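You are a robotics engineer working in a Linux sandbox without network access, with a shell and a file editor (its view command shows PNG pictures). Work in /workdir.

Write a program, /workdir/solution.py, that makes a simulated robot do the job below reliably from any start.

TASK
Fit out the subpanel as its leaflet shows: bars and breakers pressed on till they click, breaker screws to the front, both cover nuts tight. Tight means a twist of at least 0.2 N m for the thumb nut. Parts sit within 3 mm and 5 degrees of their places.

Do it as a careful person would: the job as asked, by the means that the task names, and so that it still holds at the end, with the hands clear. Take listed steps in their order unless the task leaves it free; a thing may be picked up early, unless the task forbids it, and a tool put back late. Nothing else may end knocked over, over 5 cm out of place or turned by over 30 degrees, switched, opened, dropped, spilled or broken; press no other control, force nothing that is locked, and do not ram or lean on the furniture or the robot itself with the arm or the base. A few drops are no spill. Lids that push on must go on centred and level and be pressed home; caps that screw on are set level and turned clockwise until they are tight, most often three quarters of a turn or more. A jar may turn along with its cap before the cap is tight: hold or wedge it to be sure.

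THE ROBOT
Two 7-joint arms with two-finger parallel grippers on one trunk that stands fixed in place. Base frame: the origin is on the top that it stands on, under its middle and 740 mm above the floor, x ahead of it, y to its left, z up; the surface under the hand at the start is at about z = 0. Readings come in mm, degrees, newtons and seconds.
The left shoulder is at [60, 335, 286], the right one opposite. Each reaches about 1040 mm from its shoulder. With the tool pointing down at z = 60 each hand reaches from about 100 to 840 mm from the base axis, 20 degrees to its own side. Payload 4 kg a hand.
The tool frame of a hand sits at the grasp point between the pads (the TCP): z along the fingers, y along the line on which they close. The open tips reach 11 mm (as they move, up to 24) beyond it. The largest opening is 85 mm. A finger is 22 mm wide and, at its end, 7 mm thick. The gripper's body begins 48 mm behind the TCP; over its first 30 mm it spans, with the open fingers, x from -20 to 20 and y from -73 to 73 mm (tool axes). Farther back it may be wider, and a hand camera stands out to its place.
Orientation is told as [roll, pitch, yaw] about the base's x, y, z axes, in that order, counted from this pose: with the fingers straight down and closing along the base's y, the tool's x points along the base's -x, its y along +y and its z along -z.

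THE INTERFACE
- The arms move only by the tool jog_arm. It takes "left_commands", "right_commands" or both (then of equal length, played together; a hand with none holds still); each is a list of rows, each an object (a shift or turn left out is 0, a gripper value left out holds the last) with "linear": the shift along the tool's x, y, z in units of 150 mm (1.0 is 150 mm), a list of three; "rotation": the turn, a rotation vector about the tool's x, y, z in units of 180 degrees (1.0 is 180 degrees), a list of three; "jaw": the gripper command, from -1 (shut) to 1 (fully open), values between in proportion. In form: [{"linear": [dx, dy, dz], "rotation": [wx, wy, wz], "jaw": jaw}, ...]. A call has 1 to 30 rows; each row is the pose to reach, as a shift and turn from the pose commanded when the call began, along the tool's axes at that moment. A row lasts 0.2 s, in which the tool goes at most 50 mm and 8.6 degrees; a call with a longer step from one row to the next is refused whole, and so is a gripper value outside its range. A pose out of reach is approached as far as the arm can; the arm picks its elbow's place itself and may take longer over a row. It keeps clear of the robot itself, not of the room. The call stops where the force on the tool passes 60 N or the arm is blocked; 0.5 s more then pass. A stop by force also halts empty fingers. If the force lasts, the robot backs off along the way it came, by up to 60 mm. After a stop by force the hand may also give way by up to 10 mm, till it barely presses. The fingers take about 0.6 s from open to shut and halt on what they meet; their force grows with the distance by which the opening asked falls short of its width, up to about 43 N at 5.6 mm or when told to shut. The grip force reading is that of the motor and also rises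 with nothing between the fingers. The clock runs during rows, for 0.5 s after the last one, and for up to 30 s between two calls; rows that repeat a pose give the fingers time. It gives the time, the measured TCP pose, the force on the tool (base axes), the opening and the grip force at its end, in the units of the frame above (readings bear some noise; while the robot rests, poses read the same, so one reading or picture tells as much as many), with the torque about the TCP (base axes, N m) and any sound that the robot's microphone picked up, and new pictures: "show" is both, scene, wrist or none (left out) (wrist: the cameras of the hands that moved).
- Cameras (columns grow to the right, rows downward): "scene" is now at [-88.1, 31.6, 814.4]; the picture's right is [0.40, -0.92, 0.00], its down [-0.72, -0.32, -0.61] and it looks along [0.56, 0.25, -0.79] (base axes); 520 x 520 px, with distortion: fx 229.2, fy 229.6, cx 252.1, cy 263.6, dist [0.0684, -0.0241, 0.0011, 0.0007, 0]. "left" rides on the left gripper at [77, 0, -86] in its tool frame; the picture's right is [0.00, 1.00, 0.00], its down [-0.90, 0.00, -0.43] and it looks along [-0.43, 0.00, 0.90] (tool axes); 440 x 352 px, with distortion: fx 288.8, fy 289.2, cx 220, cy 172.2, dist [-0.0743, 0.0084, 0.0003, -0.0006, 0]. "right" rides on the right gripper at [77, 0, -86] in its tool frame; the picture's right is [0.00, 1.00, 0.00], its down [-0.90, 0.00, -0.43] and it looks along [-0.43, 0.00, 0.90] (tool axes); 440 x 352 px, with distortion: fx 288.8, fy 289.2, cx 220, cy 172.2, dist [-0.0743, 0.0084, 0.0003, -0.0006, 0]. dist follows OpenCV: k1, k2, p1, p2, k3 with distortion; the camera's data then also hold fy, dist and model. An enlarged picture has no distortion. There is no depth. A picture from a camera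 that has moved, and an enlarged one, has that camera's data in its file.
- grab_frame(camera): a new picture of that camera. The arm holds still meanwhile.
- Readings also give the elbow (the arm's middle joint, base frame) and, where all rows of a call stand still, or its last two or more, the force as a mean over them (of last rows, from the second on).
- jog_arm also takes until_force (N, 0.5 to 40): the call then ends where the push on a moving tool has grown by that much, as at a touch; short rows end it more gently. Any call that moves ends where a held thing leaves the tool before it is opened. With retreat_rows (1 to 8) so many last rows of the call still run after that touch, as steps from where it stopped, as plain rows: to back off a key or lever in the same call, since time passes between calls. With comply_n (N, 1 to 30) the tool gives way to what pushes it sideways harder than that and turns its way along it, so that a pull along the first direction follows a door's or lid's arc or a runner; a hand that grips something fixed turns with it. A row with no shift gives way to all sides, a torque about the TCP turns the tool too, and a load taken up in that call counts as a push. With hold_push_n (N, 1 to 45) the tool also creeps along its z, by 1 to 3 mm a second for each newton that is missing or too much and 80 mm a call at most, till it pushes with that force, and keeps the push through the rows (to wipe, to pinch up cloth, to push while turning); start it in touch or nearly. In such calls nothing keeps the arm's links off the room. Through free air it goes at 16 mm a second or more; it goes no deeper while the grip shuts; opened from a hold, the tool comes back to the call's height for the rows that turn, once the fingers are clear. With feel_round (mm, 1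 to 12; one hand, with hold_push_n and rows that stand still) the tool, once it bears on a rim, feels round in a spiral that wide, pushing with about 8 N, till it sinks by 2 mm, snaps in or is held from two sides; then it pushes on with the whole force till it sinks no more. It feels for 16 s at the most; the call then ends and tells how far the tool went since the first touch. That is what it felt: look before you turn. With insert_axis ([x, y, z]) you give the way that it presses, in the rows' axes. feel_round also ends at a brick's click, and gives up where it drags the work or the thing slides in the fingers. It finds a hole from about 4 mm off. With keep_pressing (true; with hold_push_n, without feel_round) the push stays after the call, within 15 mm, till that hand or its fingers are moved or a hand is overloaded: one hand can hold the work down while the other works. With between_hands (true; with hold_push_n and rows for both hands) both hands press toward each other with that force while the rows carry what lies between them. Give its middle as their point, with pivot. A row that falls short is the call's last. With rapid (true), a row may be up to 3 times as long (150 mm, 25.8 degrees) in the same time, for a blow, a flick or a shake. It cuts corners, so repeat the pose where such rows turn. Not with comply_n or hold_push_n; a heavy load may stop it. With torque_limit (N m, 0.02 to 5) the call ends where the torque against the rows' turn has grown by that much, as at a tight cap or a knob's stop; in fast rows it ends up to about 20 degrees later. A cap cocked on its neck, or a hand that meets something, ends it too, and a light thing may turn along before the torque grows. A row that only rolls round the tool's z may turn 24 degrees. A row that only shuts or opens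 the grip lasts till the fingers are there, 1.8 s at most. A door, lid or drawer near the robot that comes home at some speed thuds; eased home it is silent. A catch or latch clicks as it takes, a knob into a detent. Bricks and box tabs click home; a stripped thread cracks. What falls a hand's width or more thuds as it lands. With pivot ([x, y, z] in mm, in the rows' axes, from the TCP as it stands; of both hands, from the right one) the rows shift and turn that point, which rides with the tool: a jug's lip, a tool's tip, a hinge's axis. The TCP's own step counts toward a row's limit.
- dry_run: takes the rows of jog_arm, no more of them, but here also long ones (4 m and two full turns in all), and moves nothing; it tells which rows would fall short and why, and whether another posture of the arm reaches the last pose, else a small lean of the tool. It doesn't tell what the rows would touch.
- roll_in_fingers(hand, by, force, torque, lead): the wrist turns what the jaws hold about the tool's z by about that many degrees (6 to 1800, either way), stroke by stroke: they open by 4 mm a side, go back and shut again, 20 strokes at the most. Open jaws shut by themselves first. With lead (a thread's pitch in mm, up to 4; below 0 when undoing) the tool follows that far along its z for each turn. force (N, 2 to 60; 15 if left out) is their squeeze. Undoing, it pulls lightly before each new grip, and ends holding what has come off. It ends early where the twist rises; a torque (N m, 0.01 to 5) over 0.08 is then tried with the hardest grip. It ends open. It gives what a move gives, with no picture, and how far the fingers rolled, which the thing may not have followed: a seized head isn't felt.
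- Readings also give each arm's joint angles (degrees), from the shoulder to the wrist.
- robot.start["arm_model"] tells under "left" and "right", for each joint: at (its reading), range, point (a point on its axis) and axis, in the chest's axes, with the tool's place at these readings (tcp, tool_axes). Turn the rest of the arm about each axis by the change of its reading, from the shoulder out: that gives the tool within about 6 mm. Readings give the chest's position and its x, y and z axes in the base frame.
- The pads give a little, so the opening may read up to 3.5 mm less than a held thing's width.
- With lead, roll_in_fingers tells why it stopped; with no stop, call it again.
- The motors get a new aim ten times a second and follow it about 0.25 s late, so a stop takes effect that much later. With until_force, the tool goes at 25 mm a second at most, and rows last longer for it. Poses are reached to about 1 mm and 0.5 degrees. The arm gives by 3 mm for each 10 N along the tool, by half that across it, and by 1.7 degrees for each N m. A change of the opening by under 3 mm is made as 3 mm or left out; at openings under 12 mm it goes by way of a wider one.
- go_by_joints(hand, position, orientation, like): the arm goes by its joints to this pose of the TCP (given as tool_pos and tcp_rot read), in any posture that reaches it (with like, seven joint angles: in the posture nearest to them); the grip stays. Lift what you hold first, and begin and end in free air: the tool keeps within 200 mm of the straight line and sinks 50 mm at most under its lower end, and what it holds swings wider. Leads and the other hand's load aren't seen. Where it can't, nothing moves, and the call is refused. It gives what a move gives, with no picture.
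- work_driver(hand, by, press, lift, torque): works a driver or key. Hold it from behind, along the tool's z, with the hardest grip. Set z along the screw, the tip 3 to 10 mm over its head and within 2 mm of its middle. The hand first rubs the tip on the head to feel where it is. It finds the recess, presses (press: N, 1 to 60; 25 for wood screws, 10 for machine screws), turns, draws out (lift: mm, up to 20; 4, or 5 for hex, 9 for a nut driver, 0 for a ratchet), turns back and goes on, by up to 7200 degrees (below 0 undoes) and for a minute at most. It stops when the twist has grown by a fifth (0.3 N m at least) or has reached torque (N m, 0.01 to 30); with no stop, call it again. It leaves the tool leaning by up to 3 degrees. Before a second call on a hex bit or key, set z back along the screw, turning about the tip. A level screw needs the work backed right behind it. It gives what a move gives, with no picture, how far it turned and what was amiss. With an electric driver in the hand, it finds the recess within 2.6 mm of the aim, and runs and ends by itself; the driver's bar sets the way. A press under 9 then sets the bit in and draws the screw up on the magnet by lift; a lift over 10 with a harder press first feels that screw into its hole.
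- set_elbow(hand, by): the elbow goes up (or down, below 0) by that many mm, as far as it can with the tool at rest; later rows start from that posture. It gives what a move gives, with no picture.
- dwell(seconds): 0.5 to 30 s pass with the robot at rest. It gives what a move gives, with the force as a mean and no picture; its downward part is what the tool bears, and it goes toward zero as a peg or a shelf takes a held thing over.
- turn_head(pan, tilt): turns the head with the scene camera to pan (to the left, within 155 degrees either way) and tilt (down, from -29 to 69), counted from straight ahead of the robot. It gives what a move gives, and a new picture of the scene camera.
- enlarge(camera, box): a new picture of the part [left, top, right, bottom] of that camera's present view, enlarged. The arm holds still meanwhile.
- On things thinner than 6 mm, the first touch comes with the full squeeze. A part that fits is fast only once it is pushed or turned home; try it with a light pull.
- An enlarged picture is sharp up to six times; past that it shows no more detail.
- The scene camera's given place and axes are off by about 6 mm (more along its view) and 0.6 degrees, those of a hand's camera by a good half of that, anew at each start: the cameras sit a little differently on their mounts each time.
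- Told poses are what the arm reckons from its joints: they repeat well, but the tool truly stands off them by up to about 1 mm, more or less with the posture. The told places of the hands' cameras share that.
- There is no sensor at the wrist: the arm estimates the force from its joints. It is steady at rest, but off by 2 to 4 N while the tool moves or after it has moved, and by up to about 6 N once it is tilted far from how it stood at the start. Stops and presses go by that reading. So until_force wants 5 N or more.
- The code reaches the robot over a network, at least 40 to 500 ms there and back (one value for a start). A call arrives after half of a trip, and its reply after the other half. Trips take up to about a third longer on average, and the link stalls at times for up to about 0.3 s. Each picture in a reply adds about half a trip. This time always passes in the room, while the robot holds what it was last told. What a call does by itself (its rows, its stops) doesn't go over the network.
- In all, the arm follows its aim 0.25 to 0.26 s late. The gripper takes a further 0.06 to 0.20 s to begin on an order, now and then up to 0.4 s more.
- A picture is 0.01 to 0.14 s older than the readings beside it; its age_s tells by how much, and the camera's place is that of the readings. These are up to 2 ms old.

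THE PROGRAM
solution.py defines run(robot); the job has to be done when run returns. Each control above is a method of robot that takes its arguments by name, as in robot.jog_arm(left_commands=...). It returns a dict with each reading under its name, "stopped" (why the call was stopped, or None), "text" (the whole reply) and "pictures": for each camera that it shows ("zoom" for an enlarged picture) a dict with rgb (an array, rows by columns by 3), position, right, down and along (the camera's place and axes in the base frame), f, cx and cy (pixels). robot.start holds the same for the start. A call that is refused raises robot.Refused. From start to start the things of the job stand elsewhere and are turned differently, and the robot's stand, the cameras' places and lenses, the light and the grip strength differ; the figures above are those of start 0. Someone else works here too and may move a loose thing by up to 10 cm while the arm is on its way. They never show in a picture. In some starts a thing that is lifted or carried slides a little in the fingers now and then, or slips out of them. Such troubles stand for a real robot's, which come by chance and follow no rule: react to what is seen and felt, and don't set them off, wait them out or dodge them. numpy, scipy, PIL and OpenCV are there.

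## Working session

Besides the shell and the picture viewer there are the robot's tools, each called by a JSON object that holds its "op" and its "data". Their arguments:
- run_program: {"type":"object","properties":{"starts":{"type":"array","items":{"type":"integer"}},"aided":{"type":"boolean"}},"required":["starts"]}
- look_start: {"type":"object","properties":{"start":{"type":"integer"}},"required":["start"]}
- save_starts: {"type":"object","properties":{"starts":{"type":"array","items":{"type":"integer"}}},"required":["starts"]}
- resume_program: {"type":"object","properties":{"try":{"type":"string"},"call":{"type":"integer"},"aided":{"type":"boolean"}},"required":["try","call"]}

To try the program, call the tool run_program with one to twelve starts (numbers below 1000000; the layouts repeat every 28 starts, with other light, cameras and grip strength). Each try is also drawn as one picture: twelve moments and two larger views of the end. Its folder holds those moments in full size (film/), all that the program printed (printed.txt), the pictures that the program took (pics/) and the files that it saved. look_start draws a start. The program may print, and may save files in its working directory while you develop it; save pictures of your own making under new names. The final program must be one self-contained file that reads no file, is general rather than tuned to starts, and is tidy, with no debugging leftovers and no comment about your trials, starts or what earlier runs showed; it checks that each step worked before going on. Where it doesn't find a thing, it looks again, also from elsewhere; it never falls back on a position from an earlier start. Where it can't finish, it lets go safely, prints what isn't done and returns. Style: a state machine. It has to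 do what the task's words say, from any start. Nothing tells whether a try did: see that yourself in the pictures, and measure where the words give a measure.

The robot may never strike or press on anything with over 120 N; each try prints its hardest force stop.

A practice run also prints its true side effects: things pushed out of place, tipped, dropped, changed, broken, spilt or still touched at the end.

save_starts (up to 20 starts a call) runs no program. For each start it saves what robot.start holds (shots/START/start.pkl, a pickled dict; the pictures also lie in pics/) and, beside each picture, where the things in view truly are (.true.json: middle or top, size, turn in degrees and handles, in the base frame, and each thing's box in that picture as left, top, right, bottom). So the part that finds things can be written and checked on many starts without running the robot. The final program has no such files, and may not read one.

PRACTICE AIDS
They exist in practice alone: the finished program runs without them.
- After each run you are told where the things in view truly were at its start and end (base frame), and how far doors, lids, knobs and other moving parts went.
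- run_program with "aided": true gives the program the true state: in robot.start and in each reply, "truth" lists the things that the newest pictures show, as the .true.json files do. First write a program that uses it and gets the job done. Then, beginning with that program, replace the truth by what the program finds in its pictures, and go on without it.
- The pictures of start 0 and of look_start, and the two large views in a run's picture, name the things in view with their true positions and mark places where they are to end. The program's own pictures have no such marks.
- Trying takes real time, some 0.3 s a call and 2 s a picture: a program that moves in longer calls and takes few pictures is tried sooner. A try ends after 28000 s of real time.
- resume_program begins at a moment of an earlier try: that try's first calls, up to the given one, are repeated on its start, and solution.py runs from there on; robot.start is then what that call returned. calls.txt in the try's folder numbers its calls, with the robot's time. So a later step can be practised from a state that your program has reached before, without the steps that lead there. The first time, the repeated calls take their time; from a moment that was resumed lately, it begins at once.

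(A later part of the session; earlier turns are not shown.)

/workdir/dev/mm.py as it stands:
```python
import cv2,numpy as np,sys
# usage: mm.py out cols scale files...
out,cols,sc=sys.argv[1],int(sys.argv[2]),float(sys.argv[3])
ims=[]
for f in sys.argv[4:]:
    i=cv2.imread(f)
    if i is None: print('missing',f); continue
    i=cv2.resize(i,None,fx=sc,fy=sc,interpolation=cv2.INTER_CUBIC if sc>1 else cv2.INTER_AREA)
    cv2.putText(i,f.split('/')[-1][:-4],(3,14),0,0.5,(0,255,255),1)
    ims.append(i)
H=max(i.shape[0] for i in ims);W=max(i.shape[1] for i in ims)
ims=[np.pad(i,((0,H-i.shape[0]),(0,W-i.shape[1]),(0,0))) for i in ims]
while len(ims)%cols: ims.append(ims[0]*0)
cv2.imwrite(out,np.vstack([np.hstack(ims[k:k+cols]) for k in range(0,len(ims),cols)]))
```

{"op": "run_program", "data": {"starts": [0,2,6,11,13,18,19], "aided": true}}

```text
start 0: the program ran to its end; ended at 35 s after 30 calls; force stops 0; side effects: none; picture: runs/007_start0/film.png
truly, at the start (base frame, mm): cable grommet middle [610.0, 326.0, 14.0], turned 166.0 degrees; cable grommet middle [665.0, 412.0, 14.0], turned 178.0 degrees; cable grommet middle [610.0, 439.0, 14.0], turned -169.0 degrees; subpanel cover middle [249.0, 231.0, 12.0], turned -92.0 degrees; neutral bar middle [467.0, 355.0, 12.0], turned -176.0 degrees; ground bar middle [622.0, 373.0, 12.0], turned 175.0 degrees; main breaker middle [736.0, 127.0, 34.0], turned -177.0 degrees; red double breaker middle [835.0, 385.0, 34.0], turned -166.0 degrees; yellow breaker middle [912.0, 273.0, 34.0], turned 155.0 degrees; yellow breaker middle [727.0, 325.0, 34.0], turned -178.0 degrees; white breaker middle [978.0, 160.0, 34.0], turned 176.0 degrees; blue breaker middle [799.0, 250.0, 34.0], turned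 -174.0 degrees; white breaker middle [907.0, 392.0, 34.0], turned -171.0 degrees; yellow breaker middle [824.0, 123.0, 34.0], turned 163.0 degrees; blue breaker middle [979.0, 265.0, 34.0], turned 152.0 degrees; blue breaker middle [923.0, 104.0, 34.0], turned 149.0 degrees
truly, at the end (base frame, mm): cable grommet middle [610.0, 326.0, 14.0], turned 166.0 degrees; cable grommet middle [665.0, 412.0, 14.0], turned 178.0 degrees; cable grommet middle [610.0, 439.0, 14.0], turned -169.0 degrees; subpanel cover middle [249.0, 231.0, 12.0], turned -92.0 degrees; neutral bar middle [467.0, 355.0, 12.0], turned -176.0 degrees; ground bar middle [622.0, 373.0, 12.0], turned 175.0 degrees; main breaker middle [736.0, 127.0, 34.0], turned -177.0 degrees; red double breaker middle [835.0, 385.0, 34.0], turned -166.0 degrees; yellow breaker middle [727.0, 325.0, 34.0], turned -178.0 degrees; white breaker middle [978.0, 160.0, 34.0], turned 176.0 degrees; blue breaker middle [799.0, 250.0, 34.0], turned -174.0 degrees; white breaker middle [907.0, 392.0, 34.0], turned -171.0 degrees; yellow breaker middle [824.0, 123.0, 34.0], turned 163.0 degrees; blue breaker middle [923.0, 104.0, 34.0], turned 149.0 degrees; blank filler middle [849.0, 287.0, 29.0], turned 173.0 degrees; thumb nut middle [463.0, 407.0, 8.0], turned 175.0 degrees

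start 2: the program ran to its end; ended at 29 s after 30 calls; force stops 0; side effects: none; picture: runs/007_start2/film.png
truly, at the start (base frame, mm): cable grommet middle [774.0, 348.0, 14.0], turned -150.0 degrees; cable grommet middle [621.0, 425.0, 14.0], turned -175.0 degrees; cable grommet middle [551.0, 409.0, 14.0], turned -153.0 degrees; subpanel cover middle [251.0, 256.0, 12.0], turned -84.0 degrees; neutral bar middle [488.0, 328.0, 12.0], turned 164.0 degrees; ground bar middle [616.0, 351.0, 12.0], turned 173.0 degrees; main breaker middle [737.0, 108.0, 34.0], turned -178.0 degrees; red double breaker middle [837.0, 378.0, 34.0], turned -166.0 degrees; yellow breaker middle [920.0, 250.0, 34.0], turned 175.0 degrees; yellow breaker middle [729.0, 379.0, 34.0], turned -178.0 degrees; white breaker middle [1021.0, 228.0, 34.0], turned -165.0 degrees; blue breaker middle [764.0, 266.0, 34.0], turned -170.0 degrees; white breaker middle [918.0, 353.0, 34.0], turned 171.0 degrees; yellow breaker middle [822.0, 163.0, 34.0], turned 172.0 degrees; blue breaker middle [1011.0, 135.0, 34.0], turned -150.0 degrees; blue breaker middle [953.0, 125.0, 34.0], turned -179.0 degrees
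truly, at the end (base frame, mm): cable grommet middle [774.0, 348.0, 14.0], turned -150.0 degrees; cable grommet middle [621.0, 425.0, 14.0], turned -175.0 degrees; cable grommet middle [551.0, 409.0, 14.0], turned -153.0 degrees; subpanel cover middle [251.0, 256.0, 12.0], turned -84.0 degrees; neutral bar middle [488.0, 328.0, 12.0], turned 164.0 degrees; ground bar middle [616.0, 351.0, 12.0], turned 173.0 degrees; main breaker middle [737.0, 108.0, 34.0], turned -178.0 degrees; red double breaker middle [837.0, 378.0, 34.0], turned -166.0 degrees; yellow breaker middle [920.0, 250.0, 34.0], turned 175.0 degrees; yellow breaker middle [729.0, 379.0, 34.0], turned -178.0 degrees; white breaker middle [1021.0, 228.0, 34.0], turned -165.0 degrees; blue breaker middle [764.0, 266.0, 34.0], turned -170.0 degrees; yellow breaker middle [822.0, 163.0, 34.0], turned 172.0 degrees; blue breaker middle [1011.0, 135.0, 34.0], turned -150.0 degrees; blue breaker middle [953.0, 125.0, 34.0], turned -179.0 degrees; blank filler middle [840.0, 267.0, 29.0], turned -157.0 degrees

start 6: the program ran to its end; ended at 25 s after 30 calls; force stops 0; side effects: none; picture: runs/007_start6/film.png
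truly, at the start (base frame, mm): cable grommet middle [686.0, 392.0, 14.0], turned 174.0 degrees; cable grommet middle [612.0, 408.0, 14.0], turned -166.0 degrees; cable grommet middle [482.0, 421.0, 14.0], turned -158.0 degrees; subpanel cover middle [244.0, 269.0, 12.0], turned -92.0 degrees; neutral bar middle [428.0, 364.0, 12.0], turned 179.0 degrees; ground bar middle [594.0, 355.0, 12.0], turned -177.0 degrees; main breaker middle [735.0, 255.0, 34.0], turned 179.0 degrees; red double breaker middle [845.0, 362.0, 34.0], turned -168.0 degrees; yellow breaker middle [892.0, 252.0, 34.0], turned -169.0 degrees; yellow breaker middle [760.0, 371.0, 34.0], turned 177.0 degrees; white breaker middle [1004.0, 167.0, 34.0], turned -161.0 degrees; blue breaker middle [802.0, 215.0, 34.0], turned -178.0 degrees; white breaker middle [903.0, 373.0, 34.0], turned 174.0 degrees; yellow breaker middle [870.0, 148.0, 34.0], turned -176.0 degrees; blue breaker middle [1006.0, 268.0, 34.0], turned -162.0 degrees; blue breaker middle [951.0, 182.0, 34.0], turned 179.0 degrees
truly, at the end (base frame, mm): cable grommet middle [686.0, 392.0, 14.0], turned 174.0 degrees; cable grommet middle [612.0, 408.0, 14.0], turned -166.0 degrees; cable grommet middle [482.0, 421.0, 14.0], turned -158.0 degrees; subpanel cover middle [244.0, 269.0, 12.0], turned -92.0 degrees; neutral bar middle [428.0, 364.0, 12.0], turned 179.0 degrees; ground bar middle [594.0, 355.0, 12.0], turned -177.0 degrees; main breaker middle [735.0, 255.0, 34.0], turned 179.0 degrees; red double breaker middle [845.0, 362.0, 34.0], turned -168.0 degrees; yellow breaker middle [892.0, 252.0, 34.0], turned -169.0 degrees; yellow breaker middle [760.0, 371.0, 34.0], turned 177.0 degrees; white breaker middle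 [1004.0, 167.0, 34.0], turned -161.0 degrees; blue breaker middle [802.0, 215.0, 34.0], turned -178.0 degrees; yellow breaker middle [870.0, 148.0, 34.0], turned -176.0 degrees; blue breaker middle [1006.0, 268.0, 34.0], turned -162.0 degrees; blue breaker middle [951.0, 182.0, 34.0], turned 179.0 degrees; blank filler middle [743.0, 142.0, 29.0], turned 157.0 degrees
move err left [807. 270. 229.] [-0.  -0.3  2.2] time: 17.0
left_tool_pos: [807.3, 269.7, 231.5]
left_tcp_rot: [-0.2, 25.3, 180.0]
left_force: [-1.7, -0.2, 1.8]
left_wrist_torque: [-0.2, -0.07, 0.06]
left_width: 85.3
left_gripper_force: 0.1
left_joint angles: [0.7, 48.0, -12.0, 53.4, 14.7, 54.5, -12.8]
left_elbow: [372.0, 332.0, 568.1]
right_tool_
move err left [506. 215. 175.] [-0.3  1.7 -1.7] time: 19.8
left_tool_pos: [506.1, 216.7, 173.0]
left_tcp_rot: [0.3, 45.6, 179.8]
left_force: [-3.4, -0.9, -0.2]
left_wrist_torque: [-0.06, -0.3, 0.26]
left_width: 85.3
left_gripper_force: 0.0
left_joint angles: [67.6, 26.0, 55.1, 141.1, 13.1, -21.1, -37.7]
left_elbow: [139.9, 157.9, 662.1]
right_too

start 11: the program ran to its end; ended at 33 s after 30 calls; force stops 0; side effects: none; picture: runs/007_start11/film.png
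truly, at the start (base frame, mm): cable grommet middle [644.0, 334.0, 14.0], turned -173.0 degrees; cable grommet middle [494.0, 361.0, 14.0], turned -178.0 degrees; cable grommet middle [513.0, 419.0, 14.0], turned 173.0 degrees; subpanel cover middle [268.0, 241.0, 12.0], turned -96.0 degrees; neutral bar middle [497.0, 320.0, 12.0], turned -173.0 degrees; ground bar middle [586.0, 371.0, 12.0], turned -180.0 degrees; main breaker middle [768.0, 163.0, 34.0], turned 166.0 degrees; red double breaker middle [837.0, 361.0, 34.0], turned 174.0 degrees; yellow breaker middle [898.0, 256.0, 34.0], turned 177.0 degrees; yellow breaker middle [729.0, 299.0, 34.0], turned -166.0 degrees; white breaker middle [1017.0, 230.0, 34.0], turned 163.0 degrees; blue breaker middle [774.0, 266.0, 34.0], turned -175.0 degrees; white breaker middle [911.0, 395.0, 34.0], turned -150.0 degrees; yellow breaker middle [837.0, 168.0, 34.0], turned -158.0 degrees; blue breaker middle [939.0, 254.0, 34.0], turned 177.0 degrees; blue breaker middle [888.0, 151.0, 34.0], turned 173.0 degrees
truly, at the end (base frame, mm): cable grommet middle [644.0, 334.0, 14.0], turned -173.0 degrees; cable grommet middle [494.0, 361.0, 14.0], turned -178.0 degrees; cable grommet middle [513.0, 419.0, 14.0], turned 173.0 degrees; subpanel cover middle [268.0, 241.0, 12.0], turned -96.0 degrees; neutral bar middle [497.0, 320.0, 12.0], turned -173.0 degrees; ground bar middle [586.0, 371.0, 12.0], turned -180.0 degrees; main breaker middle [768.0, 163.0, 34.0], turned 166.0 degrees; red double breaker middle [837.0, 361.0, 34.0], turned 174.0 degrees; yellow breaker middle [898.0, 256.0, 34.0], turned 177.0 degrees; yellow breaker middle [729.0, 299.0, 34.0], turned -166.0 degrees; white breaker middle [1017.0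, 230.0, 34.0], turned 163.0 degrees; blue breaker middle [774.0, 266.0, 34.0], turned -175.0 degrees; yellow breaker middle [837.0, 168.0, 34.0], turned -158.0 degrees; blue breaker middle [888.0, 151.0, 34.0], turned 173.0 degrees; blank filler middle [735.0, 398.0, 29.0], turned 161.0 degrees; thumb nut middle [463.0, 421.0, 8.0], turned -154.0 degrees

start 13: the program ran to its end; ended at 30 s after 30 calls; force stops 0; side effects: none; picture: runs/007_start13/film.png
truly, at the start (base frame, mm): cable grommet middle [603.0, 356.0, 14.0], turned -173.0 degrees; cable grommet middle [641.0, 428.0, 14.0], turned 164.0 degrees; cable grommet middle [533.0, 444.0, 14.0], turned -177.0 degrees; subpanel cover middle [253.0, 246.0, 12.0], turned -88.0 degrees; neutral bar middle [478.0, 360.0, 12.0], turned 173.0 degrees; ground bar middle [564.0, 316.0, 12.0], turned -177.0 degrees; main breaker middle [782.0, 144.0, 34.0], turned 171.0 degrees; red double breaker middle [849.0, 390.0, 34.0], turned 178.0 degrees; yellow breaker middle [892.0, 246.0, 34.0], turned 179.0 degrees; yellow breaker middle [736.0, 377.0, 34.0], turned 167.0 degrees; white breaker middle [1012.0, 242.0, 34.0], turned 171.0 degrees; blue breaker middle [793.0, 346.0, 34.0], turned -167.0 degrees; white breaker middle [917.0, 358.0, 34.0], turned -163.0 degrees; yellow breaker middle [838.0, 145.0, 34.0], turned -175.0 degrees; blue breaker middle [963.0, 244.0, 34.0], turned -178.0 degrees; blue breaker middle [903.0, 136.0, 34.0], turned -152.0 degrees
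truly, at the end (base frame, mm): cable grommet middle [603.0, 356.0, 14.0], turned -173.0 degrees; cable grommet middle [641.0, 428.0, 14.0], turned 164.0 degrees; cable grommet middle [533.0, 444.0, 14.0], turned -177.0 degrees; subpanel cover middle [253.0, 246.0, 12.0], turned -88.0 degrees; neutral bar middle [478.0, 360.0, 12.0], turned 173.0 degrees; ground bar middle [564.0, 316.0, 12.0], turned -177.0 degrees; main breaker middle [782.0, 144.0, 34.0], turned 171.0 degrees; red double breaker middle [849.0, 390.0, 34.0], turned 178.0 degrees; yellow breaker middle [892.0, 246.0, 34.0], turned 179.0 degrees; yellow breaker middle [736.0, 377.0, 34.0], turned 167.0 degrees; white breaker middle [1012.0, 242.0, 34.0], turned 171.0 degrees; blue breaker middle [793.0, 346.0, 34.0], turned -167.0 degrees; yellow breaker middle [838.0, 145.0, 34.0], turned -175.0 degrees; blue breaker middle [963.0, 244.0, 34.0], turned -178.0 degrees; blue breaker middle [903.0, 136.0, 34.0], turned -152.0 degrees; blank filler middle [843.0, 261.0, 29.0], turned -180.0 degrees

start 18: the program ran to its end; ended at 38 s after 30 calls; force stops 0; side effects: none; picture: runs/007_start18/film.png
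truly, at the start (base frame, mm): cable grommet middle [673.0, 434.0, 14.0], turned -148.0 degrees; cable grommet middle [671.0, 349.0, 14.0], turned -151.0 degrees; cable grommet middle [508.0, 423.0, 14.0], turned -148.0 degrees; subpanel cover middle [213.0, 236.0, 12.0], turned -91.0 degrees; neutral bar middle [390.0, 323.0, 12.0], turned -159.0 degrees; ground bar middle [576.0, 337.0, 12.0], turned -176.0 degrees; main breaker middle [790.0, 142.0, 34.0], turned 168.0 degrees; red double breaker middle [831.0, 376.0, 34.0], turned -177.0 degrees; yellow breaker middle [887.0, 250.0, 34.0], turned 172.0 degrees; yellow breaker middle [735.0, 313.0, 34.0], turned 173.0 degrees; white breaker middle [962.0, 144.0, 34.0], turned 154.0 degrees; blue breaker middle [798.0, 243.0, 34.0], turned 176.0 degrees; white breaker middle [922.0, 397.0, 34.0], turned 170.0 degrees; yellow breaker middle [863.0, 130.0, 34.0], turned 170.0 degrees; blue breaker middle [988.0, 239.0, 34.0], turned -163.0 degrees; blue breaker middle [910.0, 154.0, 34.0], turned -179.0 degrees
truly, at the end (base frame, mm): cable grommet middle [673.0, 434.0, 14.0], turned -148.0 degrees; cable grommet middle [671.0, 349.0, 14.0], turned -151.0 degrees; cable grommet middle [508.0, 423.0, 14.0], turned -148.0 degrees; subpanel cover middle [213.0, 236.0, 12.0], turned -91.0 degrees; neutral bar middle [390.0, 323.0, 12.0], turned -159.0 degrees; ground bar middle [576.0, 337.0, 12.0], turned -176.0 degrees; main breaker middle [790.0, 142.0, 34.0], turned 168.0 degrees; red double breaker middle [831.0, 376.0, 34.0], turned -177.0 degrees; yellow breaker middle [887.0, 250.0, 34.0], turned 172.0 degrees; yellow breaker middle [735.0, 313.0, 34.0], turned 173.0 degrees; white breaker middle [962.0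, 144.0, 34.0], turned 154.0 degrees; blue breaker middle [798.0, 243.0, 34.0], turned 176.0 degrees; white breaker middle [922.0, 397.0, 34.0], turned 170.0 degrees; yellow breaker middle [863.0, 130.0, 34.0], turned 170.0 degrees; blue breaker middle [988.0, 239.0, 34.0], turned -163.0 degrees; blue breaker middle [910.0, 154.0, 34.0], turned -179.0 degrees
move err left [807. 270. 229.] [ 0.5 -0.8  2. ] time: 24.6
left_tool_pos: [807.8, 269.2, 231.3]
left_tcp_rot: [0.0, 25.6, 179.7]
left_force: [-1.3, -1.4, -0.4]
left_wrist_torque: [0.32, -0.12, 0.05]
left_width: 85.1
left_gripper_force: 0.0
left_joint angles: [12.6, 47.5, 17.3, 54.5, -13.8, 54.0, 2.2]
left_elbow: [364.9, 267.2, 569.1]
right_tool_p

start 19: the program ran to its end; ended at 30 s after 30 calls; force stops 0; side effects: none; picture: runs/007_start19/film.png
truly, at the start (base frame, mm): cable grommet middle [688.0, 431.0, 14.0], turned 171.0 degrees; cable grommet middle [633.0, 314.0, 14.0], turned 173.0 degrees; cable grommet middle [603.0, 406.0, 14.0], turned 174.0 degrees; subpanel cover middle [236.0, 253.0, 12.0], turned -87.0 degrees; neutral bar middle [435.0, 343.0, 12.0], turned -155.0 degrees; ground bar middle [593.0, 364.0, 12.0], turned 179.0 degrees; main breaker middle [783.0, 144.0, 34.0], turned 172.0 degrees; red double breaker middle [856.0, 408.0, 34.0], turned 177.0 degrees; yellow breaker middle [912.0, 262.0, 34.0], turned 173.0 degrees; yellow breaker middle [772.0, 366.0, 34.0], turned 168.0 degrees; white breaker middle [1014.0, 242.0, 34.0], turned 165.0 degrees; blue breaker middle [800.0, 241.0, 34.0], turned -165.0 degrees; white breaker middle [917.0, 395.0, 34.0], turned 155.0 degrees; yellow breaker middle [850.0, 155.0, 34.0], turned -168.0 degrees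; blue breaker middle [976.0, 143.0, 34.0], turned 152.0 degrees; blue breaker middle [898.0, 157.0, 34.0], turned -175.0 degrees
truly, at the end (base frame, mm): cable grommet middle [688.0, 431.0, 14.0], turned 171.0 degrees; cable grommet middle [603.0, 406.0, 14.0], turned 174.0 degrees; subpanel cover middle [236.0, 253.0, 12.0], turned -87.0 degrees; neutral bar middle [435.0, 343.0, 12.0], turned -155.0 degrees; ground bar middle [593.0, 364.0, 12.0], turned 179.0 degrees; main breaker middle [783.0, 144.0, 34.0], turned 172.0 degrees; red double breaker middle [856.0, 408.0, 34.0], turned 177.0 degrees; yellow breaker middle [912.0, 262.0, 34.0], turned 173.0 degrees; yellow breaker middle [772.0, 366.0, 34.0], turned 168.0 degrees; white breaker middle [1014.0, 242.0, 34.0], turned 165.0 degrees; blue breaker middle [800.0, 241.0, 34.0], turned -165.0 degrees; white breaker middle [917.0, 395.0, 34.0], turned 155.0 degrees; yellow breaker middle [850.0, 155.0, 34.0], turned -168.0 degrees; blue breaker middle [976.0, 143.0, 34.0], turned 152.0 degrees; blue breaker middle [898.0, 157.0, 34.0], turned -175.0 degrees; thumb nut middle [564.0, 324.0, 8.0], turned 160.0 degrees
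```

```bash
cd /workdir/runs; python3 ../dev/mm.py ../tmp/a.png 4 1 007_start{2,11,18,19}/s{0,1,2,3}.png
```

```text
(no output)
```

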